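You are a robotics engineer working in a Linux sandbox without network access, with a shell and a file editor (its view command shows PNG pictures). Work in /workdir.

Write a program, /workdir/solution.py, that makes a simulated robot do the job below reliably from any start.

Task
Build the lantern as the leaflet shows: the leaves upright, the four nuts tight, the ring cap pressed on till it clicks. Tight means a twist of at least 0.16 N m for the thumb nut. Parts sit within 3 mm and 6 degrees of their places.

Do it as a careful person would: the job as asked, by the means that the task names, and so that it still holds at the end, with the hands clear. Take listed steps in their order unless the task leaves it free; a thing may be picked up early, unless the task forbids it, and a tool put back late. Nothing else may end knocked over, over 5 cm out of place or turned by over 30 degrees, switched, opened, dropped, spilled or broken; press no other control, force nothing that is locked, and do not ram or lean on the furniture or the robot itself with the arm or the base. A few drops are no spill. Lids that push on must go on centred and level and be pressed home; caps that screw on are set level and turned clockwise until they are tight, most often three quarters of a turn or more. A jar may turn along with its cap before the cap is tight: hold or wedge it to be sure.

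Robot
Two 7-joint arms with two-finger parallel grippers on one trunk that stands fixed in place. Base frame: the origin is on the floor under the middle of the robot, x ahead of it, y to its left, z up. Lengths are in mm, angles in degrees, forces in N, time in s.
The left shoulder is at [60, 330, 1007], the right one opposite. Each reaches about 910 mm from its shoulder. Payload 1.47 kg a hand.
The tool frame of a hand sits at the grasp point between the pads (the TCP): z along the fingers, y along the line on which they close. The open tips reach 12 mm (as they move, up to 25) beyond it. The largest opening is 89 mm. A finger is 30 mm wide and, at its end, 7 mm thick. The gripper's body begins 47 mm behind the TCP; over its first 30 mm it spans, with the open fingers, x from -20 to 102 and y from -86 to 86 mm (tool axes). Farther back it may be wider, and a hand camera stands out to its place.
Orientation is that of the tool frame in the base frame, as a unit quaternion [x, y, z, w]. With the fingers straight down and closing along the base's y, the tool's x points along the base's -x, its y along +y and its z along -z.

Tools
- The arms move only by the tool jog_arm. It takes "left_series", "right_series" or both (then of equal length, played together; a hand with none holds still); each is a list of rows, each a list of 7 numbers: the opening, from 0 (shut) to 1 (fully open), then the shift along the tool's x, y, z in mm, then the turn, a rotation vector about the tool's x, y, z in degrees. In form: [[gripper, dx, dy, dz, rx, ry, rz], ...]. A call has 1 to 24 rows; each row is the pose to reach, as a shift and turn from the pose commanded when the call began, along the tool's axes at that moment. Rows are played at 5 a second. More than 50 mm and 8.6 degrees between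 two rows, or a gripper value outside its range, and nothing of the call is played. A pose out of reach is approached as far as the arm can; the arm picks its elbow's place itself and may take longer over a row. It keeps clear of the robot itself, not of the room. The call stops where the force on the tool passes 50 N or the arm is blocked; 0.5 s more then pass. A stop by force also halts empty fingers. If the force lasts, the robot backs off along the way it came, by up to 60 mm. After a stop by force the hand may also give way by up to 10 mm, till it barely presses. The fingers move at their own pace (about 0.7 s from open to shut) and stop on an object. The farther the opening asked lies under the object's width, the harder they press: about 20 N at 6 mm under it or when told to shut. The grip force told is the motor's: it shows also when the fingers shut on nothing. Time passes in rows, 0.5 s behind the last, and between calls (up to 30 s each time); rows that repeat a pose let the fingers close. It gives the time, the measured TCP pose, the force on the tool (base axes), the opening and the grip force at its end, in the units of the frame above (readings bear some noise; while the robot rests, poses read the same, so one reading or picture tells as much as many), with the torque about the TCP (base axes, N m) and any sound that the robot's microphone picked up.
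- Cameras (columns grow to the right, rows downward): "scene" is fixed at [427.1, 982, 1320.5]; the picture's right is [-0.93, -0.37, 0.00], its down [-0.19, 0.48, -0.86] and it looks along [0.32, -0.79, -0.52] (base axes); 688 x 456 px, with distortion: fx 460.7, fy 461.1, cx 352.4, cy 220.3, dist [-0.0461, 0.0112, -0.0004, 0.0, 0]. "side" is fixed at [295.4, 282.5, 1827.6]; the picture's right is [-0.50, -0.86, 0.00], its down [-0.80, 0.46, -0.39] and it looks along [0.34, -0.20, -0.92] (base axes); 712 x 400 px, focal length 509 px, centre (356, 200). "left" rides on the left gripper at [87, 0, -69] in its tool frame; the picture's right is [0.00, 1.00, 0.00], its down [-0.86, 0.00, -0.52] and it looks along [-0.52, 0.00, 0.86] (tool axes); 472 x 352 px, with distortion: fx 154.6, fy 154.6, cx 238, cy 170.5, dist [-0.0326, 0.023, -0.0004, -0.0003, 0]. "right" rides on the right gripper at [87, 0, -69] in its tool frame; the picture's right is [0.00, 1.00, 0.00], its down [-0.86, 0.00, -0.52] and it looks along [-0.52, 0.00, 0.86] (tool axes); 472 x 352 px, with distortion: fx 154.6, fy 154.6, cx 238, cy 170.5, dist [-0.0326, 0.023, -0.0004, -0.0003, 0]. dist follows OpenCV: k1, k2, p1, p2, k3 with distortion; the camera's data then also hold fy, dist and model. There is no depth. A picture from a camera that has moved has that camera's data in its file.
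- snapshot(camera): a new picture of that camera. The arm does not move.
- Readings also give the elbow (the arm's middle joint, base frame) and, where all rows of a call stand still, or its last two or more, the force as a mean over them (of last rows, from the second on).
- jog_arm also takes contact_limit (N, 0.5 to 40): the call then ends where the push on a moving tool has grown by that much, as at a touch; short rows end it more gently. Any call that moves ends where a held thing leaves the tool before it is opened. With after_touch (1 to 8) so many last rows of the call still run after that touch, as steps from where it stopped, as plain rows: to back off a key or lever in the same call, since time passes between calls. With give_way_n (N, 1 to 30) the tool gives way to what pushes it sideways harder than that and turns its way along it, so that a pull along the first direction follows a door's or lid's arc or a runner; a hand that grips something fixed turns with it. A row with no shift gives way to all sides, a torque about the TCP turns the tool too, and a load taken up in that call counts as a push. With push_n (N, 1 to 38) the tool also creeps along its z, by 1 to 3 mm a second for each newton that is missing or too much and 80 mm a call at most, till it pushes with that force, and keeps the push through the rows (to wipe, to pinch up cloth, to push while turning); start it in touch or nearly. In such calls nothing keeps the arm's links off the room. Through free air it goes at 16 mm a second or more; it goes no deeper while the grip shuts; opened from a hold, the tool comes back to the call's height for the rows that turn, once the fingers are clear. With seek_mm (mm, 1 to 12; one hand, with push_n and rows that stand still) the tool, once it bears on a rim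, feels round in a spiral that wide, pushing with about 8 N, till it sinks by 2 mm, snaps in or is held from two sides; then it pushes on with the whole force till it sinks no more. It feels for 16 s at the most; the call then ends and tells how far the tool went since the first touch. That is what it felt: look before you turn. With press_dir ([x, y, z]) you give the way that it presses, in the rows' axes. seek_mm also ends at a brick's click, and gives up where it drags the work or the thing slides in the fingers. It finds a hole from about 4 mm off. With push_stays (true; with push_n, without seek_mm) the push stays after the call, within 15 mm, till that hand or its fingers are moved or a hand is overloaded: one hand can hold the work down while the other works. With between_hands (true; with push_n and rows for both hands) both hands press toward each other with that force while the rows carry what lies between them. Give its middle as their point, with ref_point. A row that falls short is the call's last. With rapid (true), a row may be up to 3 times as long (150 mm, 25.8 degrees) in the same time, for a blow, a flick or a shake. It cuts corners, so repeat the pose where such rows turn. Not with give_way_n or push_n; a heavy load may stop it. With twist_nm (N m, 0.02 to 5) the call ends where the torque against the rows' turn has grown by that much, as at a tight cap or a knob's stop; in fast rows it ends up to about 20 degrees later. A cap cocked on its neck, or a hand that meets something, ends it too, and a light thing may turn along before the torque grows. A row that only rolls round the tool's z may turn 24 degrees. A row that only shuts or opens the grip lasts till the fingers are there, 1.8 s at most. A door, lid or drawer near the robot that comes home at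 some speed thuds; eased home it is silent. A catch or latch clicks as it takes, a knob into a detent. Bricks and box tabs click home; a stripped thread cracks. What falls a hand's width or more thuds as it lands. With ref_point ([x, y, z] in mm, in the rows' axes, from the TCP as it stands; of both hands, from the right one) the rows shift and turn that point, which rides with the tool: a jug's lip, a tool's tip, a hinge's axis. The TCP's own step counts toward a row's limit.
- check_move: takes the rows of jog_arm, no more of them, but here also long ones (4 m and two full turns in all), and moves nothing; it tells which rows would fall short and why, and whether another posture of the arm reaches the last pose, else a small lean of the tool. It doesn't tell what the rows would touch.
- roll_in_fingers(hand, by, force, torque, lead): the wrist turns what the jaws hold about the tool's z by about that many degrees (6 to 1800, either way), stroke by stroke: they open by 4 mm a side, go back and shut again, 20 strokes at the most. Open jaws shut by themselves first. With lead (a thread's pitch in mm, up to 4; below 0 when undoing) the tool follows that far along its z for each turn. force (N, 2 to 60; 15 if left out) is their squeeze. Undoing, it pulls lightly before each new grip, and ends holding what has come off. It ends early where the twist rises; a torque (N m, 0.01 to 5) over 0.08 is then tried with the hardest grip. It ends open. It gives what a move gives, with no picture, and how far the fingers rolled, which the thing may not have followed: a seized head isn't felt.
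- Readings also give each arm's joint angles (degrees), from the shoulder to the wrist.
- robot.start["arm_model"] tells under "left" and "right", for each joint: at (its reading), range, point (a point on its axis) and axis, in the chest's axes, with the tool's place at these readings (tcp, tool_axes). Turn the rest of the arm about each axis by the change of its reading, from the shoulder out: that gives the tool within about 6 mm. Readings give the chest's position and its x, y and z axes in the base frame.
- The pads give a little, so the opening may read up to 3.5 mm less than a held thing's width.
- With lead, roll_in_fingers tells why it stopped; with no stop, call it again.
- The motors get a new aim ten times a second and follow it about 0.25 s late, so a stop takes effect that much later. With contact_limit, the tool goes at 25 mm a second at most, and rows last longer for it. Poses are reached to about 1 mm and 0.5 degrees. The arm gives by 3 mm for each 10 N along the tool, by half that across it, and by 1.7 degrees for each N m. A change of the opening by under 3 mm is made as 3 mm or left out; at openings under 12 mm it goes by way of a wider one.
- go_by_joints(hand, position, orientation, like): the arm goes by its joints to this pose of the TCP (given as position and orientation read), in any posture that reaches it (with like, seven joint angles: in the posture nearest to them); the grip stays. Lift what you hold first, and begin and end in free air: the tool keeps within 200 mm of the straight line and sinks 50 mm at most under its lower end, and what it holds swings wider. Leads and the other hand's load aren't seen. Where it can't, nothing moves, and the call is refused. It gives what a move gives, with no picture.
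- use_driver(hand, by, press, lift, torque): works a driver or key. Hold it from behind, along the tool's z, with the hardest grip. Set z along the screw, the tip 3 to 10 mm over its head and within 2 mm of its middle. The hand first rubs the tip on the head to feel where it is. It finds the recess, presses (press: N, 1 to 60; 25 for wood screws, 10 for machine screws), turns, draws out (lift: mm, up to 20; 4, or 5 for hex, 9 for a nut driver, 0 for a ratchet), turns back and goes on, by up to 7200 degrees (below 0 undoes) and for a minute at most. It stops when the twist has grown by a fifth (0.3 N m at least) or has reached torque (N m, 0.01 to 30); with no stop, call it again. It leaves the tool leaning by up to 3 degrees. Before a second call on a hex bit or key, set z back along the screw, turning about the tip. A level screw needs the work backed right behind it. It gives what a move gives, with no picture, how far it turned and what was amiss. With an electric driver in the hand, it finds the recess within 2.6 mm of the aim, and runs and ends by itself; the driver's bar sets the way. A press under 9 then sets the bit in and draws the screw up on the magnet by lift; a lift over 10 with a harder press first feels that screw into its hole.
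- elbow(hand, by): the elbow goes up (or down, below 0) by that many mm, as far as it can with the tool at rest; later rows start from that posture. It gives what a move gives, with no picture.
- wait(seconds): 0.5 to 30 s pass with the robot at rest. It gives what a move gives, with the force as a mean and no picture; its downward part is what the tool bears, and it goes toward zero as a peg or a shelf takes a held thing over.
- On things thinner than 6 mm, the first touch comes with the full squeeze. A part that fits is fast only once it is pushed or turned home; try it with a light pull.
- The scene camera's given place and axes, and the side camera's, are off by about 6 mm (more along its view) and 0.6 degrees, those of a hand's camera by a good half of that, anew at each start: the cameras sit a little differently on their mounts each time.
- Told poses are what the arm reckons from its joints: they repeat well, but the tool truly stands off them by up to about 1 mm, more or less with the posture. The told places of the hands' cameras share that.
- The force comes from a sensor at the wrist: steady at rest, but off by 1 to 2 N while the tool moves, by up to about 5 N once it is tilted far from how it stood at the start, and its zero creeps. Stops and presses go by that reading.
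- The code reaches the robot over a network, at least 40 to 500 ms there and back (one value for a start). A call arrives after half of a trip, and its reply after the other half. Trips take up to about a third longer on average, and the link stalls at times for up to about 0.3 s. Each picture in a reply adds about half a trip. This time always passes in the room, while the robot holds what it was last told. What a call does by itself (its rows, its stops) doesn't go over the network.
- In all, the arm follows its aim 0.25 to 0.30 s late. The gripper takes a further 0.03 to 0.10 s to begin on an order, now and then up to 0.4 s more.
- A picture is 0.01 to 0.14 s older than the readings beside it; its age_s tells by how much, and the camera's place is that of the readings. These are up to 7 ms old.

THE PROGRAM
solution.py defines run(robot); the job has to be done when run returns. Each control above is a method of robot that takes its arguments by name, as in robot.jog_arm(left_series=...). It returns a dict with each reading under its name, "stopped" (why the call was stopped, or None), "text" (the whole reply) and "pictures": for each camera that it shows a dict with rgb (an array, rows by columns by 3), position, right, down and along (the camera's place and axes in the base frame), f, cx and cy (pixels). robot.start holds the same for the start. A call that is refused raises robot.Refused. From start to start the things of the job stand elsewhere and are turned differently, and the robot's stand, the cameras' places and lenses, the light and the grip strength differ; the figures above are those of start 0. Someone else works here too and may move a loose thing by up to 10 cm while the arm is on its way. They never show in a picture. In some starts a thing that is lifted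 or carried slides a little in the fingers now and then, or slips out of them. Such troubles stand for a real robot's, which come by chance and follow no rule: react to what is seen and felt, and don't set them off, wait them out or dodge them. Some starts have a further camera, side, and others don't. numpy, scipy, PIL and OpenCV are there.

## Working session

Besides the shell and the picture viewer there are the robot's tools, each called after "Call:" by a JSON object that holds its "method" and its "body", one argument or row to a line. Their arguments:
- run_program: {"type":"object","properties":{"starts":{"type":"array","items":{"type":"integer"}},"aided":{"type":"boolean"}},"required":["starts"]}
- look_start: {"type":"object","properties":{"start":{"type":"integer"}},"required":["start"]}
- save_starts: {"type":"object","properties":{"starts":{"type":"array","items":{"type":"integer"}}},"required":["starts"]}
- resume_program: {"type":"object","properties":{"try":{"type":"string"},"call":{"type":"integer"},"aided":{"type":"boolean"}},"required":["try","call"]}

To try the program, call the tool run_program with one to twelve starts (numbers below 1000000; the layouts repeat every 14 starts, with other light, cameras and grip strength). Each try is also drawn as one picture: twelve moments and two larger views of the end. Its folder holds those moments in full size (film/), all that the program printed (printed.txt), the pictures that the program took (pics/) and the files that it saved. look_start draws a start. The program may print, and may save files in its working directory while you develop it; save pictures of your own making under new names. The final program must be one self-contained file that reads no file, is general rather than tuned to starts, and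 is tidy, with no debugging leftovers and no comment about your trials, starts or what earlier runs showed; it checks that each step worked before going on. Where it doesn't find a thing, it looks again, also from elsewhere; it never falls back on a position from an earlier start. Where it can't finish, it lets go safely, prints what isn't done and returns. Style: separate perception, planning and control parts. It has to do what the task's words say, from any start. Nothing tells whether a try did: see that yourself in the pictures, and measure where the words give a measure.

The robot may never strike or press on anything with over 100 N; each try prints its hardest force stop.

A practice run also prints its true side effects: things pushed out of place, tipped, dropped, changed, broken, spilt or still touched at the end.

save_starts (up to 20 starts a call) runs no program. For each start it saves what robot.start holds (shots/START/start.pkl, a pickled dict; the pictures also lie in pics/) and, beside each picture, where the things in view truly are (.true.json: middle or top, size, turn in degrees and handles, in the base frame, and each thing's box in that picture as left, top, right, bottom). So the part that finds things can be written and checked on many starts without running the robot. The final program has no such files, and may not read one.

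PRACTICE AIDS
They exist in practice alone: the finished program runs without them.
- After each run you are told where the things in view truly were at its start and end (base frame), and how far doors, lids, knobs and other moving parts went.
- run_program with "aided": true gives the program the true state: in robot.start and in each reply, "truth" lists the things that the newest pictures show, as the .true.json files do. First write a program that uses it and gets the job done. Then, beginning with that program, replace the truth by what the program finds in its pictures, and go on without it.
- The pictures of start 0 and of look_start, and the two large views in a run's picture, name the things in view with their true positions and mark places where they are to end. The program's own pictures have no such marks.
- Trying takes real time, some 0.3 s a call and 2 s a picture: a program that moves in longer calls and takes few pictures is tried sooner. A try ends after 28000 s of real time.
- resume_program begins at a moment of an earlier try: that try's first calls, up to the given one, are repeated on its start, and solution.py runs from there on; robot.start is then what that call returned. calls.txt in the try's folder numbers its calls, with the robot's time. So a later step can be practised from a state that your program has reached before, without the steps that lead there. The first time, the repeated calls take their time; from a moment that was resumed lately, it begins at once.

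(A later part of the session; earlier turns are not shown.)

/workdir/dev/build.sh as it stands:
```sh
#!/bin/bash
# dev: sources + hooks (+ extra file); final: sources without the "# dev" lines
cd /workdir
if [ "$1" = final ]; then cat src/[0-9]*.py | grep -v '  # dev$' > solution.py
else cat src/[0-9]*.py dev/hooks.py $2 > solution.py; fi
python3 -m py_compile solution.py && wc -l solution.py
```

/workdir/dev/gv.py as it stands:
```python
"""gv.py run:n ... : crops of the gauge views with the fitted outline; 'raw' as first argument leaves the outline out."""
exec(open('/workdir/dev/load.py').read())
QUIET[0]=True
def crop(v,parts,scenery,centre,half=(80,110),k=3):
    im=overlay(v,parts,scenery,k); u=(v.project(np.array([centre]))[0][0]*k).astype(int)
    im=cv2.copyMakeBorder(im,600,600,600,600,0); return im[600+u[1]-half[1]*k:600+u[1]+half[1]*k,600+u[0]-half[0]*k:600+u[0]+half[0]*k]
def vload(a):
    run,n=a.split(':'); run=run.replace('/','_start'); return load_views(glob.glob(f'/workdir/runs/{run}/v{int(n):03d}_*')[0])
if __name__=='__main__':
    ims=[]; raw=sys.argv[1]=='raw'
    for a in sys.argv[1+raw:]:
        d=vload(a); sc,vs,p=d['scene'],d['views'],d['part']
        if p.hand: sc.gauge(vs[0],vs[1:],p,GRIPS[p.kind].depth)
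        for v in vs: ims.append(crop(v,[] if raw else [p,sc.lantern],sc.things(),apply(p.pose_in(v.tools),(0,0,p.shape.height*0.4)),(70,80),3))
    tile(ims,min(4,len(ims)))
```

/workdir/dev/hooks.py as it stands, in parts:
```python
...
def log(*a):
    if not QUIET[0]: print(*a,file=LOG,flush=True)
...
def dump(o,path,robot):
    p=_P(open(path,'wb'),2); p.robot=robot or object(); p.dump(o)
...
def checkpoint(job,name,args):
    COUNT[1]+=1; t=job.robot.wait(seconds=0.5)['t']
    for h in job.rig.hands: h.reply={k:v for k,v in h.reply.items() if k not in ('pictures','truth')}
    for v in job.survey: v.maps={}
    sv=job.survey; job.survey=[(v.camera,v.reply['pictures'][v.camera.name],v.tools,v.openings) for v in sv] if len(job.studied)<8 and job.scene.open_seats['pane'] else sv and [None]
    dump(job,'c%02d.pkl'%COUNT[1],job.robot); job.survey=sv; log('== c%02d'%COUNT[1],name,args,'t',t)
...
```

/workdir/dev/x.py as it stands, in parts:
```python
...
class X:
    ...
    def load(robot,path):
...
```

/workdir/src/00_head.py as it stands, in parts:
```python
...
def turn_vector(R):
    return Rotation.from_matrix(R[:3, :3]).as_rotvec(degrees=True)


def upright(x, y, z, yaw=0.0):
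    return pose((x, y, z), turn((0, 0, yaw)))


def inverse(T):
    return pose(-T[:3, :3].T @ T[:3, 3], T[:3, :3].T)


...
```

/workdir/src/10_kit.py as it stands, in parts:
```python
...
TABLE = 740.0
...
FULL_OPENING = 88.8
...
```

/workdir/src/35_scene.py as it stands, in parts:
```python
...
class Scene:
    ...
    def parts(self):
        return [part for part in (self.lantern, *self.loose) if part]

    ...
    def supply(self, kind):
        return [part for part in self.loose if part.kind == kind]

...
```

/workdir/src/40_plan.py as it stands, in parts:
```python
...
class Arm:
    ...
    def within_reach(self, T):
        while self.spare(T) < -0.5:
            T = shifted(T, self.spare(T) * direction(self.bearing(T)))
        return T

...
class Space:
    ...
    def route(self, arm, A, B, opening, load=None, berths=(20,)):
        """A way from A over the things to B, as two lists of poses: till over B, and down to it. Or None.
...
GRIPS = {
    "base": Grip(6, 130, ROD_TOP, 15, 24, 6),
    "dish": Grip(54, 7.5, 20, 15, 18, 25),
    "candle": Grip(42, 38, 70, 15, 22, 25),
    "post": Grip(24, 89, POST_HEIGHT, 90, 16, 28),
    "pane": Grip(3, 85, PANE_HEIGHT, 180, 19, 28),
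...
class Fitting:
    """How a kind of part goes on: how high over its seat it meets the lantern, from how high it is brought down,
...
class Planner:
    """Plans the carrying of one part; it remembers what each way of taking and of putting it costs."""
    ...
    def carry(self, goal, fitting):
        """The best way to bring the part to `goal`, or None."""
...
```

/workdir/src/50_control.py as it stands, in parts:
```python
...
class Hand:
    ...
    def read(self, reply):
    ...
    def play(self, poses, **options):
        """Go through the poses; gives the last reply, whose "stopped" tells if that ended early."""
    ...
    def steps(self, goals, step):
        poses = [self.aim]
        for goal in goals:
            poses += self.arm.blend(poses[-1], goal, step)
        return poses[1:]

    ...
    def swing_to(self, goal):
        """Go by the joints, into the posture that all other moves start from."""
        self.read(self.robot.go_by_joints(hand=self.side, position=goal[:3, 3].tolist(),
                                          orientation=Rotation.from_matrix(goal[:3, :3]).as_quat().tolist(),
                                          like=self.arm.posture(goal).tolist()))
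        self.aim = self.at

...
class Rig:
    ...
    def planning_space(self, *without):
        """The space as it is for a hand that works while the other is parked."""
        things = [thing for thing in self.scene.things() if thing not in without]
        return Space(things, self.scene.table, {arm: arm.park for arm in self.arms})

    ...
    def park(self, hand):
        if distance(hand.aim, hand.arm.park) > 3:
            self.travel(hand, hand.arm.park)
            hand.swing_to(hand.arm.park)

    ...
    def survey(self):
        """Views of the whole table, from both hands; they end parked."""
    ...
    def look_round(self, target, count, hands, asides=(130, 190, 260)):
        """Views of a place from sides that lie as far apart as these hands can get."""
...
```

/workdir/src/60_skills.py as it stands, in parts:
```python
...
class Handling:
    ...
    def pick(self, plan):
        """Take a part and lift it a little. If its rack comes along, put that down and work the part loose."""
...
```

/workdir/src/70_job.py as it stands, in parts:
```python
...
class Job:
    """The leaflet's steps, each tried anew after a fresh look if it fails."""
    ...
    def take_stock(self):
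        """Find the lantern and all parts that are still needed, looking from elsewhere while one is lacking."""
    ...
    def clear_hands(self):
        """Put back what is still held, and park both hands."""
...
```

```bash
cd /workdir; python3 dev/sum.py 018 | cut -c1-1500
```

```text
# 018_start14 |nutL 0v |nutL 0v |canL 1v |TOWR18 |disL 0 |canL 0 |posR6 30s 0s 0 |posR 142 4 5s 2 0s |posR30 !LOST r t 699.0 [ 660.9 -232.4 1058.9] d [-1.09 0.01 0.78] F [-1.4 -0.1 !!(c06 v021 Trouble('the post has left the fingers')) STOCK{'post': 1} t 893.5 |posR30 0 !!(c08 v025 Trouble('no post is to be found')) STOCK{'post': 1} t 1147.3 !!(c09 v026 Trouble('no post is to be found')) STOCK{'post': 1} t 1320.1 !!(c10 v027 Trouble('no post is to be found')) !off STOCK{'post': 1} t 1494.2 !!(c11 v028 Trouble('no post is to be found')) !off STOCK{'post': 1} t 1669.0 !!(c12 v029 Trouble('no post is to be found')) STOCK{'post': 1} t 1845.5 !!(c13 v030 Trouble('no post is to be found'))
# 018_start21 !off |TOWR0 |disL12 1v |disL 0 |canL6 1v |canL 0 |posR 82s 38s 0 |posR 2 0 |posR !off 144 144 146 146 144 17s 0 |posR6 0 !off |panL !off 0 !off |panL 0 |panL12 0 |panL12 ?pane0.41 0 |rooR30 !off 0 |nutL 0 T22 |nutL 1s 0 T22 |nutL 0 T22 |nutR 2s 0s 0 !off T22 |capL 2 0 snap-0.3
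# 018_start25 |disL 0v |nutR 0v |nutL 0v |TOWL18 |disL v009:g0(-0,-0,0°|34,91) 0 |canL 0 |posR 0 |posR6 102s 61s 0 |posR6 0 v023:seen0.27 |posL18 0 |panL v028:g0(4,0,-0°|47,69) 120 120 120 120 120 120 120 v029:g3(0,0,5°|47,71) 115 115 115s 116 117s 115 115 114 115 115 116s 115 117s 117s 116s 117s 115s 114 114 114 114 114 114s 114 114s 114s !off 114s 113s 113 !!(c08 v029 Trouble("the pane doesn't go into its place")) 27 27 27 27 27 17 17 17s 17 17s 17s 17 17 17 17 17 16 17 17 17 16s 16 16s 16 !!(c09 v029 Trouble("the pane doesn't go back into its rack")) 27 27 27 27 17 17 17 16s 17s 16 16s 17 17 17 17 16 16 !off 16s 16 17 17 17s 16s 17 16s 16s !off 16 !off !!(c10 v029 Trouble("the pane doesn't go back into its rack")) !off 27 28 27 27 28 16 16 16s 16s 16 16s 16 17 17 16s 16s 16 16 16 !off 16 16 17s 17 16s 16s 16s !off 16s !off 16s 16s !off !!(c11 v029 Trouble("the pane doesn't go back into its rack")) !off 28 28 28 28 28 28 28 28 28 27 28 16 16s 16 16s 16s 16 16s 16s 16 16s 16 17 16 16 !!(c12 v029 Trouble("the pane doesn't go back into its rack")) 16 16 16 16 17 16 16 16 16s 16 17 16 16s 16 16 16 16 16 16 16s 16s 16s 16 16s 16 !!(c13 v029 Trouble("the pane doesn't go back into its rack")) 28 28 28 28 28 16 16 16s 16 16s 16 16 16 16s 16 16 16 !off 16 16 16 16s 16s 16s 16 16s 16s !off 15 !off !off
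# 018_start29 |nutL -1v |nutR !off ?nut0.01 !!(c01 v003 Trouble("the nut isn't where it was")) ?nut0.00 |canL 0v |nutL 0v |TOWL0 |disL 0 |canL 0 !off |posR6 142 47s 0 |posR24 f2.7 96s 4s 3s 3 2 |posR24 1s 2 0 |posR42 f1.3 2s 0 |panL6 50s 6s 0 |panL12 0 |panL12 0s 0 |panL6 1 0 |rooR18 0 |nutL 4 5 4 0s 0 !off T22 |nutL 1 !off T22 |nutL 4 5 4 0s 0 T22 |nutL !LOST l t 2310.8 [588.3 291.6 963.6] d [-0.73 0.48 -0.04] F [0.2 0.9 0. !!(c17 v051 Trouble('the nut has left the fingers')) |nutL 4 6 5s 4 0s 0 T22 |capL 6 7 6 5 5 6s 6 6 v057:g0(-1,-0,0°|36,73) 5 6 6 1 snap-0.3
# 018_start30 |disL 0v |nutL 0v |nutR !LOST r t 204.9 [ 734.3 -270.4 952.3] d [-0.7 -0.4 0.1] F [ 0. -0.4 -0. !!(c01 v004 Trouble('the nut has left the fingers')) ?pane0.45 |nutL 0v |TOWL18 ?base0.47 ?base0.27 ?base0.27 ?base0.28 ?base0.27 |disL !LOST l t 416.9 [631. 465.5 927.3] d [-1. 0.1 -0.01] F [0. 1. 0.] M [-0 !!(c03 v009 Trouble('the dish has left the fingers')) |disL 2s 0 |canL 0 |posR 142 1 0 |posR 41 24 7s 0 !off |posR18 43s 8s 3s 0 !off |posR24 !off 38s 4s -1 v030:seen0.32 !off |panL f6.3 0 |panL6 0 |panL 0 |panL6 0 |rooR 0 |nutL 0 T22 |nutL 0s 0 T22 |nutR 0 T22 |nutR24 !LOST r t 2218.4 [ 830.2 -188.1 797.8] d [ 0.21 -0.32 0.42] F [-1. 0.2  !!(c18 v053 Trouble('the nut has left the fingers')) |nutR24 ?nut0.30 !!(c19 v055 Trouble("the nut isn't where it was")) ?nut0.45 |nutR24 ?nut0.35 !!(c20 v057 Trouble("the nut isn't where it was")) |nutR24 ?nut0.38 !!(c21 v059 Trouble("the nut isn't where it was")) |nutR24 ?nut0.18 !!(c22 v061 Trouble("the nut isn't where it was")) |nutR24 ?nut0.35 !!(c23 v063 Trouble("the nut isn't where it was"))
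# 018_start36 |disL 0v |nutL12 !LOST l t 148.9 [716.3 464.9 821.5] d [ 0.18 0.94 -0.12] F [ 0.8 0.1 -0 !!(c01 v003 Trouble('the nut has left the fingers')) ?pane0.34 !!(c02 v004 Trouble("the base can't be brought within reach")) ?pane0.00 |nutR 1v |nutL 0v |TOWL30 ?pane0.49 |TOWL0 |disL 0 |canL 0 |posR6 0 |posR 0 |posR30 0 |posR30 v030:g0(0,-0,-0°|39,74) 126s 4s 2 3s 3 2 3 2s v031:seen0.23 |panL6 f5.9 0 |panL6 0 |panL6 0 |panL12 0 |rooR12 v046:g0(1,-0,-0°|11,50) f15.2 0 |nutL 0 T22 |nutL 4 3s 0 T22 |nutR 4 6 4 1 T22 |nutR30 0v |nutL 4 0s 0 T22 |capL 0 snap0.1
# 018_start60 |disL 0v |nutL 0v |nutL 0v |TOWL12 ?pane0.48 |disL 0 |canL 0 |posR !off 48 26s 0 |posR 146 146 146 146 146 144 144 144 145 146 146 141s 97s 86s 35s 3s 2s 0 |posR12 !LOST r t 767.3 [ 620.5 -404.6 1056.8] d [ 0.64 -0.01 0.26] F [ 0.1 -0. !!(c06 v022 Trouble('the post has left the fingers')) STOCK{'post': 1} t 973.1 |posR12 2 0 0 v026:seen0.22 !off !!(c08 v026 Trouble('no post is to be found')) STOCK{'post': 1} t 1252.2 !!(c09 v027 Trouble('no post is to be found')) STOCK{'post': 1} t 1437.4 !!(c10 v028 Trouble('no post is to be found')) STOCK{'post': 1} t 1619.7 !!(c11 v029 Trouble('no post is to be found')) STOCK{'post': 1} t 1802.7 !!(c12 v030 Trouble('no post is to be found')) STOCK{'post': 1} t 1988.8 !!(c13 v031 Trouble('no post is to be found'))
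# 018_start61 |nutR !LOST r t 107.0 [ 524.1 -270.3 968.3] d [-0.9 -0.3 -0.14] F [-0.4 -0.1  !!(c01 v002 Trouble('the nut has left the fingers')) |nutL -1v |TOWL0 |disL36 2v |disL 2 0 |canL !LOST l t 477.0 [531.1 596.7 909.6] d [-0.67 0.02 -0.06] F [ 0.2 0.1 -0 !!(c04 v012 Trouble('the candle has left the fingers')) |canL 0 |posR 0 |posR24 2 |posR12 8s 2 0 |posR30 0 |panL 0 |panL 0 |panL 0 |panL 0 |rooR12 0 |nutR 0 T22 |nutL 1s 0 T24 |nutL !LOST l t 2010.8 [703.8 239.7 793.3] d [ 0.24 0.3 -0.14] F [ 0.3 1.5 -0 !!(c17 v049 Trouble('the nut has left the fingers')) !off |nutL 4 4 4 4s 0 T22 |nutR48 1v |nutL 4 0s !off 0 T22 |capL !off 3 0 snap-0.8 !off
```

```bash
cd /workdir; for s in 14 60; do echo "#### $s"; n=$(grep -n -m1 -E "TROUBLE" runs/018_start$s/log.txt | cut -d: -f1); sed -n "$((n-16)),$((n+1))p" runs/018_start$s/log.txt | cut -c1-260; done
```

```text
#### 14
  lower h 4.7 push [-3.1 -2.1  1.3] offset [1.3 0.  0. ]
  stopped r t 653.1 [508.2 137.9 874.8] d [-0.72  0.53  0.  ] F [-0.7 -0.5 -0.8] M [-0.01 -0.05  0.01] w 24.0 stopped in row 7 (right hand): the force on the tool changed by as much as was asked; the commanded pose now lies on the row's line, as far along as t
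  lower h 1.7 push [-0.3 -0.9  0.8] offset [ 0.68 -0.42  0.  ]
  stopped r t 656.0 [508.  137.8 872.8] d [-0.92  0.43  0.  ] F [-1.2 -0.4 -1.1] M [-0.05 -0.05  0.01] w 24.0 stopped in row 4 (right hand): the force on the tool changed by as much as was asked; the commanded pose now lies on the row's line, as far along as t
  lower h 0.2 push [-2.6 -2.1  2. ] offset [ 0.68 -0.42  0.  ]
  v020 done_post post est-true [0.3 0.  0.4] yaw -0.1 tilt 0 foot 757.0 base est-true [-0.2 -0.7] yaw -0.1 tilt 0 foot 740.0
  on_seat [ 0.14  0.01 -0.12 -0.04  0.05 -0.35] sup 0.78
MOUNTED post t 660.9
  off r t 668.9 [ 418.5 -429.8 1047.5] d [-1.5  0.2 -2.5] F [-0.4 -0.1  0. ] M [ 0.04 -0.06  0.  ] w 40.5
== c06 fit_one ('post',) t 671.6
PICK post [ 666.13 -288.58] right cost 18 head -23 -> 39 tilt 30 to [670.35 121.86 757.  ]
  v021 pre_post post est-true [ 1.1 -0.5  0.4] yaw -1.1 tilt 0 foot 746.0
  confirm post [ 666.34 -288.66  746.     -0.33   -0.14   66.52] moved [ 0.21 -0.09 -0.  ] sup 0.97
  shut r t 694.5 [ 660.8 -286.5  863.7] d [-0.49 -0.17 -0.34] F [-1.7  0.3  0.1] M [ 0.11 -0.1   0.07] w 24.0
  weight post 0.40
LOST r t 699.0 [ 660.9 -232.4 1058.9] d [-1.09  0.01  0.78] F [-1.4 -0.1  0.1] M [ 0.03 -0.17  0.04] w 0.0 heard: thud stopped in row 10 (right hand): the held thing left the tool; the commanded pose is now the measured one
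TROUBLE Trouble('the post has left the fingers')
== c07 fit_one ('post',) t 700.3
#### 60
  lower h 2.9 push [ 1.9 -1.9  0.8] offset [-0.2  -1.64  0.  ]
  stopped r t 720.0 [490.7  27.  875. ] d [-0.33  0.09  0.  ] F [ 0.  -0.6 -0.2] M [0.05 0.02 0.02] w 24.0 stopped in row 5 (right hand): the force on the tool changed by as much as was asked; the commanded pose now lies on the row's line, as far along as the 
  lower h 2.3 push [-1.  -1.8  0.3] offset [ 0.18 -2.02  0.  ]
  stopped r t 723.5 [490.9  27.  871.3] d [-0.13  0.09  0.1 ] F [ 0.2 -1.2  0.6] M [0.04 0.06 0.  ] w 24.0 stopped in row 6 (right hand): the force on the tool changed by as much as was asked; the commanded pose now lies on the row's line, as far along as the 
  lower h -0.2 push [-0.6 -1.1  3.6] offset [ 0.18 -2.02  0.  ]
  v021 done_post post est-true [-0.6  2.3  0.4] yaw -0.7 tilt 0 foot 757.0 base est-true [0.4 2.6] yaw 0.3 tilt 0 foot 740.0
  on_seat [ 0.14 -0.17 -0.01  0.18  0.06  0.16] sup 0.44
MOUNTED post t 728.9
  off r t 736.6 [ 420.6 -430.3 1047.8] d [ 0.6 -0.3 -2.2] F [ 0.  -0.3  0.4] M [0.06 0.   0.01] w 40.5
== c06 fit_one ('post',) t 739.2
PICK post [ 627.16 -469.7 ] right cost 12 head -81 -> 47 tilt 12 to [570.84 113.69 757.  ]
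  v022 pre_post post est-true [0.1 1.1 0.4] yaw -0.4 tilt 0 foot 746.0
  confirm post [ 626.37 -469.82  745.99    0.2     0.16   99.15] moved [-0.79 -0.12 -0.  ] sup 0.84
  shut r t 762.8 [ 626.2 -468.7  862.5] d [0.1 0.3 0. ] F [ 0.1 -0.6  0.4] M [0.13 0.   0.01] w 24.0
  weight post 0.40
LOST r t 767.3 [ 620.5 -404.6 1056.8] d [ 0.64 -0.01  0.26] F [ 0.1 -0.2  0.5] M [0.1  0.01 0.  ] w 0.0 heard: thud stopped in row 10 (right hand): the held thing left the tool; the commanded pose is now the measured one
TROUBLE Trouble('the post has left the fingers')
== c07 fit_one ('post',) t 768.7
```

```bash
cd /workdir; f=runs/018_start25/log.txt; n=$(grep -n -m1 "PICK pane" $f | cut -d: -f1); sed -n "$n,$((n+60))p" $f | grep -v "^  stopped" | cut -c1-230 | head -34; grep -n -A8 "== c09" $f | cut -c1-200; python3 dev/gv.py raw 018/25:28 018/25:29 2>&1 | tail -3
```

```text
PICK pane [726.82 331.18] left cost 14 head -11 -> -105 tilt 0 to [522.7  54.  762. ]
  v027 pre_pane pane est-true [0.7 1.1 0.4] yaw -0.2 tilt 1 foot 746.0
  confirm pane [727.12 332.16 745.98  -0.1   -2.55 169.23] moved [ 0.3   0.97 -0.02] sup 0.75
  shut l t 797.3 [727.4 328.4 855.6] d [ 0.  -0.7  0.2] F [ 0.  -1.1 -0.1] M [-0.1   0.02  0.  ] w 2.8
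  weight pane 0.50
  watcher 270 240 facing -105
  off r t 810.7 [ 523.7 -179.2 1048.4] d [ 0.71 -0.87 -1.7 ] F [ 0.2  0.4 -0.2] M [-0.02  0.    0.  ] w 40.3
  v028 gauge_pane pane est-true [ 0.1 -1.7 -0.4] yaw 0.1 tilt 0 foot 916.0 base est-true [ 0.7 -0.1] yaw -0.1 tilt 0 foot 740.0
  gauge 0 part [ 4.14  0.59  0.    0.05 -0.   -0.04] base [ 0.93 -0.78 -0.    0.   -0.    0.24] sup [0.47 0.69] [0.37 0.36 0.34 0.31]
  feel -0.2 [-0.7  0.6  3.8]
  lower h 119.8 push [-1.1  0.9  4.4] offset [0. 0. 0.]
  lower h 119.5 push [-0.2  0.9  4.4] offset [1.3 0.  0. ]
  lower h 119.7 push [0.3 0.8 4.1] offset [0.65 1.13 0.  ]
  lower h 119.7 push [0.4 0.4 3.4] offset [-0.65  1.13  0.  ]
  lower h 119.8 push [-0.2  0.6  3.7] offset [-1.3  0.   0. ]
  lower h 119.8 push [0.5 0.5 3.9] offset [-0.65 -1.13  0.  ]
  lower h 119.6 push [-0.5  0.4  4.2] offset [ 0.65 -1.13  0.  ]
  watcher 255 280 facing -105
  v029 gauge_pane pane est-true [0.3 2.2 0.1] yaw 0.0 tilt 0 foot 898.0 base est-true [ 1.4 -1.1] yaw 0.1 tilt 0 foot 740.0
  gauge 3 part [0.36 0.14 0.01 0.04 5.42 0.  ] base [-0.41 -0.02 -0.    0.   -0.   -0.04] sup [0.47 0.71] [0.34 0.32 0.25 0.37]
  lower h 115.0 push [-0.5 -0.9  3.1] offset [0. 0. 0.]
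  lower h 115.4 push [ 0.1 -0.7  4. ] offset [1.3 0.  0. ]
  lower h 115.3 push [ 2.3 -0.1  3.7] offset [0.65 1.13 0.  ]
  lower h 115.6 push [ 1.6 -0.8  3.6] offset [1.15 1.1  0.  ]
  lower h 116.8 push [-0.9 -2.1  0.5] offset [-0.65  1.13  0.  ]
  lower h 115.2 push [-1.1 -2.   3.8] offset [-0.85  0.67  0.  ]
  lower h 114.8 push [-0.8 -0.4  4. ] offset [-1.3  0.   0. ]
  lower h 114.5 push [-0.1 -0.2  3.8] offset [-0.65 -1.13  0.  ]
  lower h 115.1 push [-0.5  0.1  3.1] offset [ 0.65 -1.13  0.  ]
  lower h 115.4 push [0.8 0.8 3.9] offset [1.95 1.13 0.  ]
  lower h 115.8 push [ 2.4 -0.4  0.6] offset [0.   2.25 0.  ]
  lower h 115.1 push [ 2.  -0.5  3.4] offset [0.49 2.17 0.  ]
  off l t 919.6 [522.6  50.3 988.9] d [ 2.05  0.82 -0.5 ] F [ 3.6 -0.6 -0.8] M [-0.11 -0.48 -0.27] w 3.1
  lower h 116.7 push [ 2.9 -1.1  2.4] offset [-1.95  1.13  0.  ]
284:== c09 fit_one ('pane',) t 992.1
285-  off l t 1004.4 [ 684.9  330.8 1048.4] d [ 0.3   1.92 -0.85] F [-0.1  0.1 -0.5] M [ 0.02 -0.04  0.  ] w 2.8
286-  stopped l t 1015.9 [731.  327.9 882.5] d [-0.24 -0.89  0.13] F [ 0.3 -0.1  0.2] M [ 0.07 -0.06  0.  ] w 2.8 stopped in row 8 (left hand): the force on the tool changed by as much as was asked; t
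287-  lower h 26.9 push [ 0.1 -0.6  3.3] offset [0. 0. 0.]
288-  stopped l t 1019.8 [732.1 328.4 882.4] d [-0.44 -0.39 -0.05] F [-0.1 -0.6  0.6] M [ 0.05 -0.13 -0.02] w 2.8 stopped in row 4 (left hand): the force on the tool changed by as much as was asked; t
289-  lower h 27.2 push [-0.7 -0.3  3.9] offset [1.3 0.  0. ]
290-  stopped l t 1023.9 [732.1 329.5 882.4] d [ 0.21 -0.42 -0.06] F [ 0.2 -0.6  0.5] M [ 0.04 -0.07 -0.02] w 2.8 stopped in row 4 (left hand): the force on the tool changed by as much as was asked; t
291-  lower h 27.1 push [-0.9 -0.5  3.8] offset [0.65 1.13 0.  ]
292-  stopped l t 1028.0 [731.  330.1 882.5] d [0.41 0.18 0.14] F [-0.1 -0.4  0.4] M [ 0.12 -0.07  0.  ] w 2.8 stopped in row 4 (left hand): the force on the tool changed by as much as was asked; the 
```

```bash
cd /workdir; ls dev; for a in "60 2" "21 3"; do set -- $a; f=runs/018_start$1/log.txt; n=$(grep -n "PICK post" $f | sed -n "$2p" | cut -d: -f1); sed -n "$n,$((n+60))p" $f | grep -v "^  stopped" | cut -c1-200 | sed '/MOUNTED/q'; done; f=runs/018_start29/log.txt; n=$(grep -n "PICK cap" $f | cut -d: -f1); sed -n "$n,\$p" $f | grep -v "^  stopped" | cut -c1-200
```

```text
build.sh
crops.py
ctl1.py
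drops.py
dry.py
e1.py
e2.py
e3.py
e4.py
e5.py
e6.py
e_drop.py
e_servo.py
ed.py
exp_common.py
gauge_dump.py
geo.py
geo2.py
gv.py
hooks.py
kin0.py
lg.sh
lib0.py
load.py
measure.py
mont.py
old
raw.py
sheet.py
sum.py
t_search.py
test_find.py
test_gauge.py
test_site.py
truth.py
util0.py
vis1.py
x.py
PICK post [ 690.5 -394.1] right cost 8 head -81 -> 138 tilt 0 to [492.23  27.3  757.  ]
  v018 pre_post post est-true [ 0.3 -0.   0.4] yaw 0.2 tilt 0 foot 746.0
  confirm post [ 689.86 -394.02  745.99   -0.07    0.21   98.3 ] moved [-0.64  0.08 -0.  ] sup 0.89
  shut r t 584.8 [ 690.4 -393.3  860.3] d [0.39 0.36 0.4 ] F [-0.7 -0.7  0.8] M [0.09 0.04 0.01] w 24.0
  weight post 0.40
  off r t 595.6 [ 489.7   26.6 1055. ] d [-2.53 -0.7   1.03] F [ 0.1 -0.7  0. ] M [0.13 0.01 0.01] w 24.0
  watcher 90 200 facing 138
  v019 gauge_post post est-true [-0.3  0.   0.2] yaw -0.3 tilt 1 foot 938.0 base est-true [0.2 1. ] yaw -0.4 tilt 0 foot 740.0
  gauge 0 part [-0.19  0.83 -0.07  0.1  -0.01 -0.01] base [ 0.47  1.57 -0.    0.   -0.   -0.4 ] sup [0.62 0.79] [0.56 0.48 0.48 0.06]
  feel 0.5 [-0.2 -0.6  3.8]
  lower h 146.0 push [-0.6 -0.4  3.9] offset [0. 0. 0.]
  lower h 146.0 push [-0.5 -0.6  3.7] offset [1.3 0.  0. ]
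  lower h 145.9 push [-0.6 -0.6  3.6] offset [0.65 1.13 0.  ]
  lower h 146.0 push [-0.5 -0.5  3.8] offset [-0.65  1.13  0.  ]
  lower h 146.0 push [-0.7 -0.5  3.4] offset [-1.3  0.   0. ]
  lower h 144.2 push [-0.9 -1.3  2.7] offset [-0.65 -1.13  0.  ]
  lower h 144.2 push [-0.9 -0.9  2.6] offset [ 0.65 -1.13  0.  ]
  watcher 105 280 facing 137
  v020 gauge_post post est-true [ 0.5  1.1 -0.8] yaw -0.3 tilt 0 foot 919.0 base est-true [-0.7  2.4] yaw 0.2 tilt 0 foot 740.0
  gauge 0 part [ 0.34 -0.11  0.   -0.03 -0.01  0.  ] base [ 0.2   0.09 -0.    0.   -0.    0.09] sup [0.58 0.84] [0.58 0.56 0.58 0.56]
  lower h 144.0 push [ 0.1 -1.5  3.5] offset [0. 0. 0.]
  lower h 144.6 push [-0.9 -1.   3.3] offset [1.3 0.  0. ]
  lower h 145.9 push [-0.3 -0.5  3.8] offset [0.65 1.13 0.  ]
  lower h 145.8 push [-0.4 -0.5  3.8] offset [-0.65  1.13  0.  ]
  lower h 141.4 push [ 0.  -0.9 -0.3] offset [-1.3  0.   0. ]
  lower h 97.1 push [ 1.8 -1.8  1.8] offset [-1.3 -0.5  0. ]
  lower h 85.8 push [ 2.  -1.7  1.1] offset [-0.94 -0.86  0.  ]
  lower h 35.0 push [ 1.7 -2.2  1.1] offset [-0.54 -1.2   0.  ]
  lower h 2.9 push [ 1.9 -1.9  0.8] offset [-0.2  -1.64  0.  ]
  lower h 2.3 push [-1.  -1.8  0.3] offset [ 0.18 -2.02  0.  ]
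  lower h -0.2 push [-0.6 -1.1  3.6] offset [ 0.18 -2.02  0.  ]
  v021 done_post post est-true [-0.6  2.3  0.4] yaw -0.7 tilt 0 foot 757.0 base est-true [0.4 2.6] yaw 0.3 tilt 0 foot 740.0
  on_seat [ 0.14 -0.17 -0.01  0.18  0.06  0.16] sup 0.44
MOUNTED post t 728.9
PICK post [ 654.98 -219.21] right cost 8 head 58 -> -92 tilt 0 to [494.99   4.32 757.  ]
  off l t 660.6 [ 418.6  428.7 1053. ] d [-1.4 -1.3  3. ] F [ 0.1 -0.2  0.2] M [0.02 0.   0.01] w 63.6
  v020 pre_post post est-true [ 0.9 -0.1  0.4] yaw -0.0 tilt 0 foot 746.0
  confirm post [ 654.89 -218.74  746.     -0.06    0.     58.52] moved [-0.09  0.47 -0.  ] sup 0.85
  shut r t 679.4 [ 654.1 -218.   859.8] d [0.2 0.  0.3] F [ 1.  -0.4 -0.1] M [-0.01  0.04  0.02] w 24.0
  weight post 0.50
  off r t 688.6 [ 496.9    3.8 1054.4] d [ 1.91 -0.52  0.47] F [ 0.7 -0.6 -0.8] M [0.1  0.11 0.01] w 24.0
  watcher 105 200 facing -92
  v021 gauge_post post est-true [ 0.7  1.3 -0.1] yaw 0.1 tilt 1 foot 940.0 base est-true [0.  1.4] yaw 0.1 tilt 0 foot 740.0
  gauge 0 part [-0.22  0.36 -0.01  0.05 -0.01 -0.01] base [ 0.96 -0.32  0.   -0.   -0.    0.07] sup [0.74 0.8 ] [0.71 0.57 0.57 0.56]
  feel -0.0 [-0.4 -0.6  4.1]
  lower h 144.2 push [-0.1 -1.3  3.1] offset [0. 0. 0.]
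  lower h 144.4 push [-1.1 -1.1  3. ] offset [1.3 0.  0. ]
  lower h 145.7 push [-0.4 -0.6  3.5] offset [0.65 1.13 0.  ]
  lower h 145.9 push [-0.9 -0.5  3.5] offset [-0.65  1.13  0.  ]
  lower h 144.5 push [ 0.6 -1.2  2.6] offset [-1.3  0.   0. ]
  lower h 17.4 push [ 2.3 -1.6  0.4] offset [-0.65 -1.13  0.  ]
  lower h -0.1 push [-1.1 -1.4  3.5] offset [-0.19 -1.45  0.  ]
  v022 done_post post est-true [1.3 2.2 0.4] yaw 0.1 tilt 0 foot 757.0 base est-true [0.4 1.4] yaw 0.1 tilt 0 foot 740.0
  on_seat [ 0.23 -0.23 -0.16  0.21  0.16  0.01] sup 0.48
MOUNTED post t 763.6
PICK cap [552.83 498.91] left cost 2 head 24 -> -46 tilt 0 to [588.29 151.31 942.  ]
  v055 pre_cap cap est-true [ 1.8 -0.1  0.5] yaw -0.2 tilt 0 foot 740.0
  confirm cap [552.75 499.47 740.     0.    -0.    62.06] moved [-0.08  0.56  0.  ] sup 0.71
  shut l t 2657.0 [552.5 499.6 764.8] d [-0.25  0.13 -0.09] F [-0.1  0.5  0.9] M [-0.08 -0.03  0.  ] w 48.0
  weight cap 0.70
  watcher 270 240 facing -46
  v056 gauge_cap cap est-true [ 1.2 -2.7  0.3] yaw 1.7 tilt 0 foot 972.0 base est-true [ 1.3 -0.7] yaw -0.2 tilt 0 foot 740.0
  gauge 0 part [ 1.01 -0.35  0.01 -0.01  0.   -0.95] base [ 0.5  -0.2  -0.   -0.   -0.    0.24] sup [0.44 0.74] [0.42]
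  lower h 6.5 push [-0.7  0.3  3.7] offset [0. 0. 0.]
  lower h 6.6 push [-0.4  0.2  3.7] offset [1.3 0.  0. ]
  lower h 6.0 push [-1.2  0.4  3.5] offset [0.65 1.13 0.  ]
  lower h 5.0 push [-1.5  0.3  3.2] offset [-0.65  1.13  0.  ]
  lower h 5.2 push [-1.   1.   2.9] offset [-1.3  0.   0. ]
  lower h 6.0 push [-1.4  2.1  2.4] offset [-0.65 -1.13  0.  ]
  lower h 5.9 push [-0.7  1.   3.1] offset [-0.93 -0.71  0.  ]
  lower h 6.4 push [-0.4  0.3  3.4] offset [ 0.65 -1.13  0.  ]
  watcher 240 200 facing -45
  v057 gauge_cap cap est-true [ 0.4 -1.4  0. ] yaw 0.0 tilt 3 foot 964.0 base est-true [ 1.7 -1. ] yaw 0.0 tilt 0 foot 740.0
  gauge 0 part [-0.74 -0.3  -0.   -0.    0.   -1.28] base [-0.1   0.46 -0.   -0.   -0.   -0.01] sup [0.36 0.73] [0.36]
  lower h 4.9 push [-1.3  0.5  3.4] offset [0. 0. 0.]
  lower h 5.6 push [-1.4  0.5  3.1] offset [1.3 0.  0. ]
  lower h 5.6 push [-1.1 -0.2  3.3] offset [0.65 1.13 0.  ]
  lower h 0.9 push [-1.1  0.1  3. ] offset [-0.65  1.13  0.  ]
  press 1.4 l t 2758.7 [588.3 151.8 968.3] d [ 0.5  -0.16  3.3 ] F [-0.8  0.4  5.8] M [-0.14 -0.08 -0.01] w 47.5
  press 1.1 l t 2760.2 [588.3 151.8 968. ] d [ 0.5  -0.16  5.  ] F [-1.3  0.7  7.3] M [-0.16 -0.07  0.  ] w 47.5
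  press 0.5 l t 2761.8 [588.4 151.6 967.4] d [ 0.6  -0.36  6.4 ] F [-2.4  0.9 10.3] M [-0.1  -0.02 -0.01] w 47.5
  press -0.3 l t 2763.4 [588.1 151.4 966.6] d [ 0.3  -0.56  7.6 ] F [-4.5  1.6 12.5] M [-0.11  0.02 -0.04] w 47.5 heard: snap
MOUNTED cap t 2767.9
```

```bash
cd /workdir; f=runs/018_start30/log.txt; n=$(grep -n "== c18" $f | cut -d: -f1); sed -n "$n,\$p" $f | grep -v "^  stopped" | grep -E "nut|TROUBLE" | cut -c1-200 | head -24; echo; f=runs/018_start36/log.txt; sed -n '/== c02/,/== c03/p' $f | grep -E "pane|SITE|TROUBLE" | cut -c1-170 | head -20; python3 dev/gv.py raw 018/30:53 018/30:55 018/30:57 018/30:61 2>&1 | tail -3
```

```text
== c18 fit_one ('nut',) t 2186.6
PICK nut [ 838.32 -185.16] right cost 16 head 15 -> 15 tilt 24 to [ 540. -135.  740.]
  v053 pre_nut nut est-true [ 280.3 -161.2 -151.5] yaw None tilt 0 foot 892.0
  confirm nut [ 837.72 -185.71  740.      0.      0.      0.  ] moved [-0.6  -0.55 -0.  ] sup 0.80
TROUBLE Trouble('the nut has left the fingers')
== c19 fit_one ('nut',) t 2219.6
  sighting nut [ 833.49 -164.65  740.     -0.     -0.     -0.  ] score 0.83 sup 0.49
  sighting nut [667.23  15.82 897.98   0.01   0.02  20.05] score 0.06 sup 0.06
  v054 base [-0.6 -0.6] yaw 0.1 | cap [-0.6  0.2  0.5] yaw -1.0 | nut [ 275.3 -140.4 -151.5]
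PICK nut [ 833.25 -164.45] right cost 16 head 15 -> 15 tilt 24 to [ 540. -135.  740.]
  v055 pre_nut nut est-true [ 275.3 -140.4 -151.5] yaw None tilt 0 foot 892.0
  confirm nut [ 833.12 -168.8   740.     -0.      0.     -0.  ] moved [-0.13 -4.35 -0.  ] sup 0.30
TROUBLE Trouble("the nut isn't where it was")
== c20 fit_one ('nut',) t 2300.7
  confirm nut [ 833.37 -165.08  740.      0.     -0.     -0.  ] moved [ 0.12 -0.63  0.  ] sup 0.45
  v056 base [-0.5 -1. ] yaw 0.1 | cap [-0.6 -0.3  0.5] yaw -0.0 | nut [ 275.3 -141.1 -151.5]
PICK nut [ 833.28 -165.1 ] right cost 15 head 15 -> 15 tilt 24 to [ 555. -135.  740.]
  v057 pre_nut nut est-true [ 275.3 -141.1 -151.5] yaw None tilt 0 foot 892.0
  confirm nut [ 833.84 -169.06  740.      0.     -0.     -0.  ] moved [ 0.57 -3.96 -0.  ] sup 0.35
TROUBLE Trouble("the nut isn't where it was")
== c21 fit_one ('nut',) t 2380.4
  confirm nut [ 833.18 -165.21  740.     -0.      0.     -0.  ] moved [-0.09 -0.11  0.  ] sup 0.50
  v058 base [-0.6 -0.9] yaw 0.0 | cap [-0.5  0.1  0.5] yaw 1.3 | nut [ 275.2 -141.2 -151.5]
PICK nut [ 833.19 -165.22] right cost 15 head 15 -> 15 tilt 24 to [ 555. -135.  740.]

  confirm pane [754.01 220.89 746.     0.72   0.2    7.83] moved [ 0.57  0.2  -0.  ] sup 0.54
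  confirm pane [734.7  364.07 746.01   1.29   0.05   7.54] moved [-0.15  0.88  0.01] sup 0.62
  confirm pane [748.31 265.01 746.1   -2.95  -0.47   5.69] moved [ 0.75 -0.24  0.01] sup 0.34
  confirm pane [741.54 315.94 746.     0.82   0.24   7.69] moved [0.14 1.03 0.  ] sup 0.59
  sighting pane [ 811.51 -591.79  745.97    0.01    0.09  127.97] score 0.43 sup 0.45
  sighting pane [ 791.77 -564.03  745.99   -0.05    0.07  127.59] score 0.40 sup 0.37
  v004 base [ 1. -0.] yaw 0.0 | roof [ 0.3 -0.1  0. ] yaw -0.1 | post [ 0.7 -0.8  0.4] yaw -0.7 | post [ 0.5 -1.1  0.4] yaw -0.9 | post [ 0.7 -0.8  0.4] yaw 0.1 | post [ 
SITE inf best [] 0
TROUBLE Trouble("the base can't be brought within reach")
```

View /workdir/view/a.png

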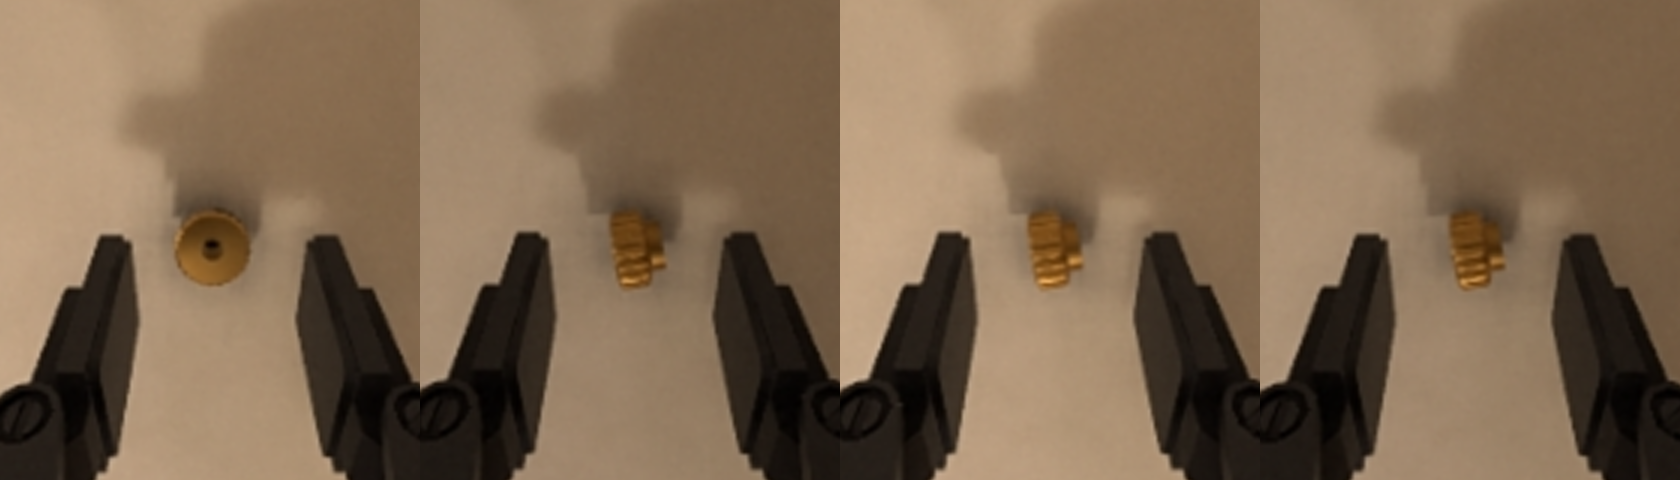

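```bash
cd /workdir; cat dev/x.py | head -30; head -c 900 runs/018_start14/calls.txt; echo; tail -3 runs/018_start14/calls.txt | cut -c1-200; python3 - <<'EOF'
import pickle
s=pickle.load(open('/workdir/shots/0/start.pkl','rb')); m=s['arm_model']['right']
for k in m: print(k,m[k])
EOF
grep -h "LOST" runs/018*/log.txt | sed -E 's/ d \[.* w / w /' | cut -c1-110
```

```text
SURVEY={'right':[(540,-400,970,-25,25),(640,-330,960,45,10),(720,-180,970,10,30),(600,-130,960,-50,10),(540,-20,970,30,25)],
        'left':[(540,590,970,25,25),(640,450,960,-45,10),(700,300,970,-10,25),(600,220,960,50,10),(680,80,970,-25,30)]}
IN_HAND=(3,0.3,3,0.3,2,0.3)
class X:
    def __init__(s,robot):
        s.robot=robot; s.hands={k:Hand(robot,k) for k in ('left','right')}; s.cams={k:Camera(k) for k in s.hands}; s.n=0
    def view(s,side):
        s.last=s.robot.snapshot(camera=side); pic=s.last['pictures'][side]
        tools={k:h.at for k,h in s.hands.items()}; tools[side]=told_pose(pic)@inverse(s.hands[side].mount)
        v=View(s.cams[side],pic,tools,{k:h.width for k,h in s.hands.items()}); s.n+=1
        return v
    def keep(s,v,tag): 
        pickle.dump((v.told,v.camera.offset,v.camera.table_tint,s.last['pictures'][v.camera.name],v.tools,v.openings,[(p.kind,p.pose,p.hand) for p in s.parts+s.racks]),open(f'v{s.n:03d}_{tag}.pkl','wb'))
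    def save(s,name):
        pickle.dump(dict(parts=[(p.kind,p.pose,p.hand,p.mounted) for p in s.parts],racks=[(p.kind,p.pose) for p in s.racks],cams={k:(c.offset,c.table_tint) for k,c in s.cams.items()},table=s.table.__dict__,
            hands={k:(h.at,h.aim,h.opening,h.width,h.mount,h.arm.__dict__) for k,h in s.hands.items()}),open(name+'.pkl','wb'))
        log('SAVED',name,'t',s.robot.wait(seconds=0.5)['t'])
    @staticmethod
    def load(robot,path):
        d=pickle.load(open(path,'rb')); s=X.__new__(X); s.robot=robot; s.n=100; s.hands={}; s.cams={}
        for k,(at,aim,op,w,mount,arm) in d['hands'].items():
            h=Hand.__new__(Hand); h.robot,h.side,h.at,h.aim,h.opening,h.width,h.mount,h.load=robot,k,at,aim,op,w,mount,None
            h.arm=Arm.__new__(Arm); h.arm.__dict__=arm; s.hands[k]=h; s.cams[k]=Camera(k); s.cams[k].offset,s.cams[k].table_tint=d['cams'][k]
        s.parts=[]
        for kind,T,hand,m in d['parts']:
            p=Part(kind,T); p.hand,p.mounted=hand,m; s.parts.append(p)
            if hand: s.hands[hand].load=p
        s.racks=[Part(*r) for r in d['racks']]; s.table=TableTop.__new__(TableTop); s.table.__dict__=d['table']; s.base=s.of('base')[0]
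        return s
    def park(s,h): return tool_pose((420,430 if h.side=='left' else -430,1050),0)
1 3.4 s go_by_joints
2 6.8 s go_by_joints
3 8.0 s wait
4 9.1 s wait
5 10.3 s wait
6 12.7 s jog_arm
7 12.8 s snapshot
8 16.1 s jog_arm
9 16.2 s snapshot
10 18.7 s jog_arm
11 18.9 s snapshot
12 21.9 s jog_arm
13 22.1 s snapshot
14 25.5 s jog_arm
15 25.7 s snapshot
16 28.9 s jog_arm
17 30.3 s go_by_joints
18 32.7 s jog_arm
19 32.8 s snapshot
20 36.1 s jog_arm
21 36.2 s snapshot
22 38.8 s jog_arm
23 39.0 s snapshot
24 42.0 s jog_arm
25 42.2 s snapshot
26 45.7 s jog_arm
27 45.8 s snapshot
28 49.1 s jog_arm
29 50.2 s go_by_joints
30 73.4 s jog_arm
31 78.9 s jog_arm
32 84.5 s jog_arm
33 86.8 s jog_arm
34 87.0 s snapshot
35 89.7 s jog_arm
36 91.0 s jog_arm
37 92.7 s jog_arm
38 96.1 s jog_arm
39 101.7 s jog_arm
40 104.8 s jog_arm
41 106.1 s jog_arm
42 109.9 s jog_arm
43 111.3 s jog_arm
44 112.2 s jog_arm
45 113.8 s jog_arm
46 115.1 s jog_arm
47 121.5 s jog_arm
48 127.0 s jog_arm
49 130.1 s jog_ar
802 1845.5 s go_by_joints
803 1869.2 s wait
804 1870.3 s wait
at [84.62, -24.11, -49.37, 113.61, -18.2, 82.98, -139.82]
range [[-175.0, 175.0], [-116.0, 118.0], [-175.0, 175.0], [-3.0, 181.0], [-175.0, 175.0], [-95.0, 178.0], [-175.0, 175.0]]
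point [[60.0, -330.0, 0.0], [60.0, -330.0, 0.0], [48.8, -449.1, 267.4], [91.4, -421.8, 281.4], [373.7, -215.3, 312.7], [373.7, -215.3, 312.7], [431.8, -166.3, 215.8]]
axis [[0.0, 0.0, 1.0], [-0.9956, 0.0937, 0.0], [-0.0383, -0.4066, 0.9128], [-0.5834, 0.7507, 0.31], [0.7587, 0.6399, -0.1219], [-0.6447, 0.7644, 0.0], [0.0002, 0.0002, -1.0]]
slides [False, False, False, False, False, False, False]
tcp [431.8, -166.3, 66.0]
tool_axes [[-1.0, 0.0006, -0.0002], [0.0006, 1.0, 0.0002], [0.0002, 0.0002, -1.0]]
LOST r t 699.0 [ 660.9 -232.4 1058.9] w 0.0 heard: thud stopped in row 10 (right hand): the held thing left th
LOST l t 2310.8 [588.3 291.6 963.6] w 0.0 heard: thud stopped in row 8 (left hand): the held thing left the to
LOST r t 204.9 [ 734.3 -270.4  952.3] w 0.0 heard: thud stopped in row 4 (right hand): the held thing left the
LOST l t 416.9 [631.  465.5 927.3] w 0.0 stopped in row 6 (left hand): the held thing left the tool; the comma
LOST r t 2218.4 [ 830.2 -188.1  797.8] w 0.0 stopped in row 5 (right hand): the held thing left the tool; the 
LOST l t 148.9 [716.3 464.9 821.5] w 0.0 stopped in row 10 (left hand): the held thing left the tool; the comm
LOST r t 767.3 [ 620.5 -404.6 1056.8] w 0.0 heard: thud stopped in row 10 (right hand): the held thing left th
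LOST r t 107.0 [ 524.1 -270.3  968.3] w 0.0 heard: thud stopped in row 21 (right hand): the held thing left th
LOST l t 477.0 [531.1 596.7 909.6] w 0.0 stopped in row 4 (left hand): the held thing left the tool; the comma
LOST l t 2010.8 [703.8 239.7 793.3] w 0.0 stopped in row 5 (left hand): the held thing left the tool; the comm
```

```bash
cd /workdir; cat > dev/e_drop.py <<'EOF'

def drop_on_way(hand,poses,k):
    hand.play(poses[:max(k-3,0)]) if k>3 else None
    batch=poses[max(k-3,0):k+2]; back=inverse(hand.aim); n=min(k,3); op=GRIPS[hand.load.kind].opening
    rows=[[0 if i<n else op/FULL_OPENING,*(back@T)[:3,3].tolist(),*turn_vector(back@T).tolist()] for i,T in enumerate(batch)]
    hand.read(hand.robot.jog_arm(**{hand.side+'_series':rows})); hand.aim=hand.at; hand.opening=op
def run(robot):
    job=Job(robot); rig,sc,hd=job.rig,job.scene,job.handling; rng=np.random.default_rng(int(abs(robot.start['left_position'][0])*10+abs(robot.start['pictures']['left']['rgb']).sum()))
    try:
        for hand in rig.hands: hand.swing_to(hand.arm.park)
        job.take_stock(); lost=[]
        for kind in ('post','pane','nut','candle','cap','nut'):
            try:
                plan=None; parts=sc.supply(kind)
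                for part in [parts[i] for i in rng.permutation(len(parts))]:
                    pl=Planner(rig.arms,rig.planning_space(part),part)
                    for _ in range(12):
                        plan=plan or pl.carry(upright(rng.uniform(560,620),rng.uniform(0,150),TABLE+215,rng.uniform(0,360)),Fitting(0,10,90))
                    if plan: break
                if not plan: continue
                hand=hd.pick(plan); route=rig.route(hand,hand.arm.within_reach(plan.goal@plan.hold),(10,2))[0]
                poses=hand.steps(route,42.0); k=min(int(rng.integers(1,10) if kind=='pane' else rng.integers(4,11)),len(poses)-2)
                drop_on_way(hand,poses,k)
                log('DROP',kind,k,hand.at[:3,3]); lost.append((kind,hand.at[:3,3])); sc.loose.remove(hand.load); hand.load=None; rig.park(hand)
            except Trouble as e:
                log('TROUBLE',kind,e)
                for h in rig.hands:
                    if h.load: sc.loose.remove(h.load); h.load=None
                job.clear_hands()
        views=rig.survey(); T={}
        pack=lambda vs:[(v.camera,v.reply['pictures'][v.camera.name],v.tools,v.openings) for v in vs]
        close=[rig.look_round(np.array([*xyz[:2],TABLE+20]),3,rig.hands) for k,xyz in lost[:2]]
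        job.clear_hands()
        tr={tuple(np.round(t['centre'],-1))+(t['name'],):t for v in views+sum(close,[]) for t in v.reply['truth']}
        dump(dict(scene=sc,views=pack(views),close=[pack(c) for c in close],lost=lost,truth=list(tr.values())),'drops.pkl',robot)
        job.survey=[]; checkpoint(job,'dropped',())
    except Exception: log(traceback.format_exc()); raise
EOF
dev/build.sh dev dev/e_drop.py
```

```text
2262 solution.py
```

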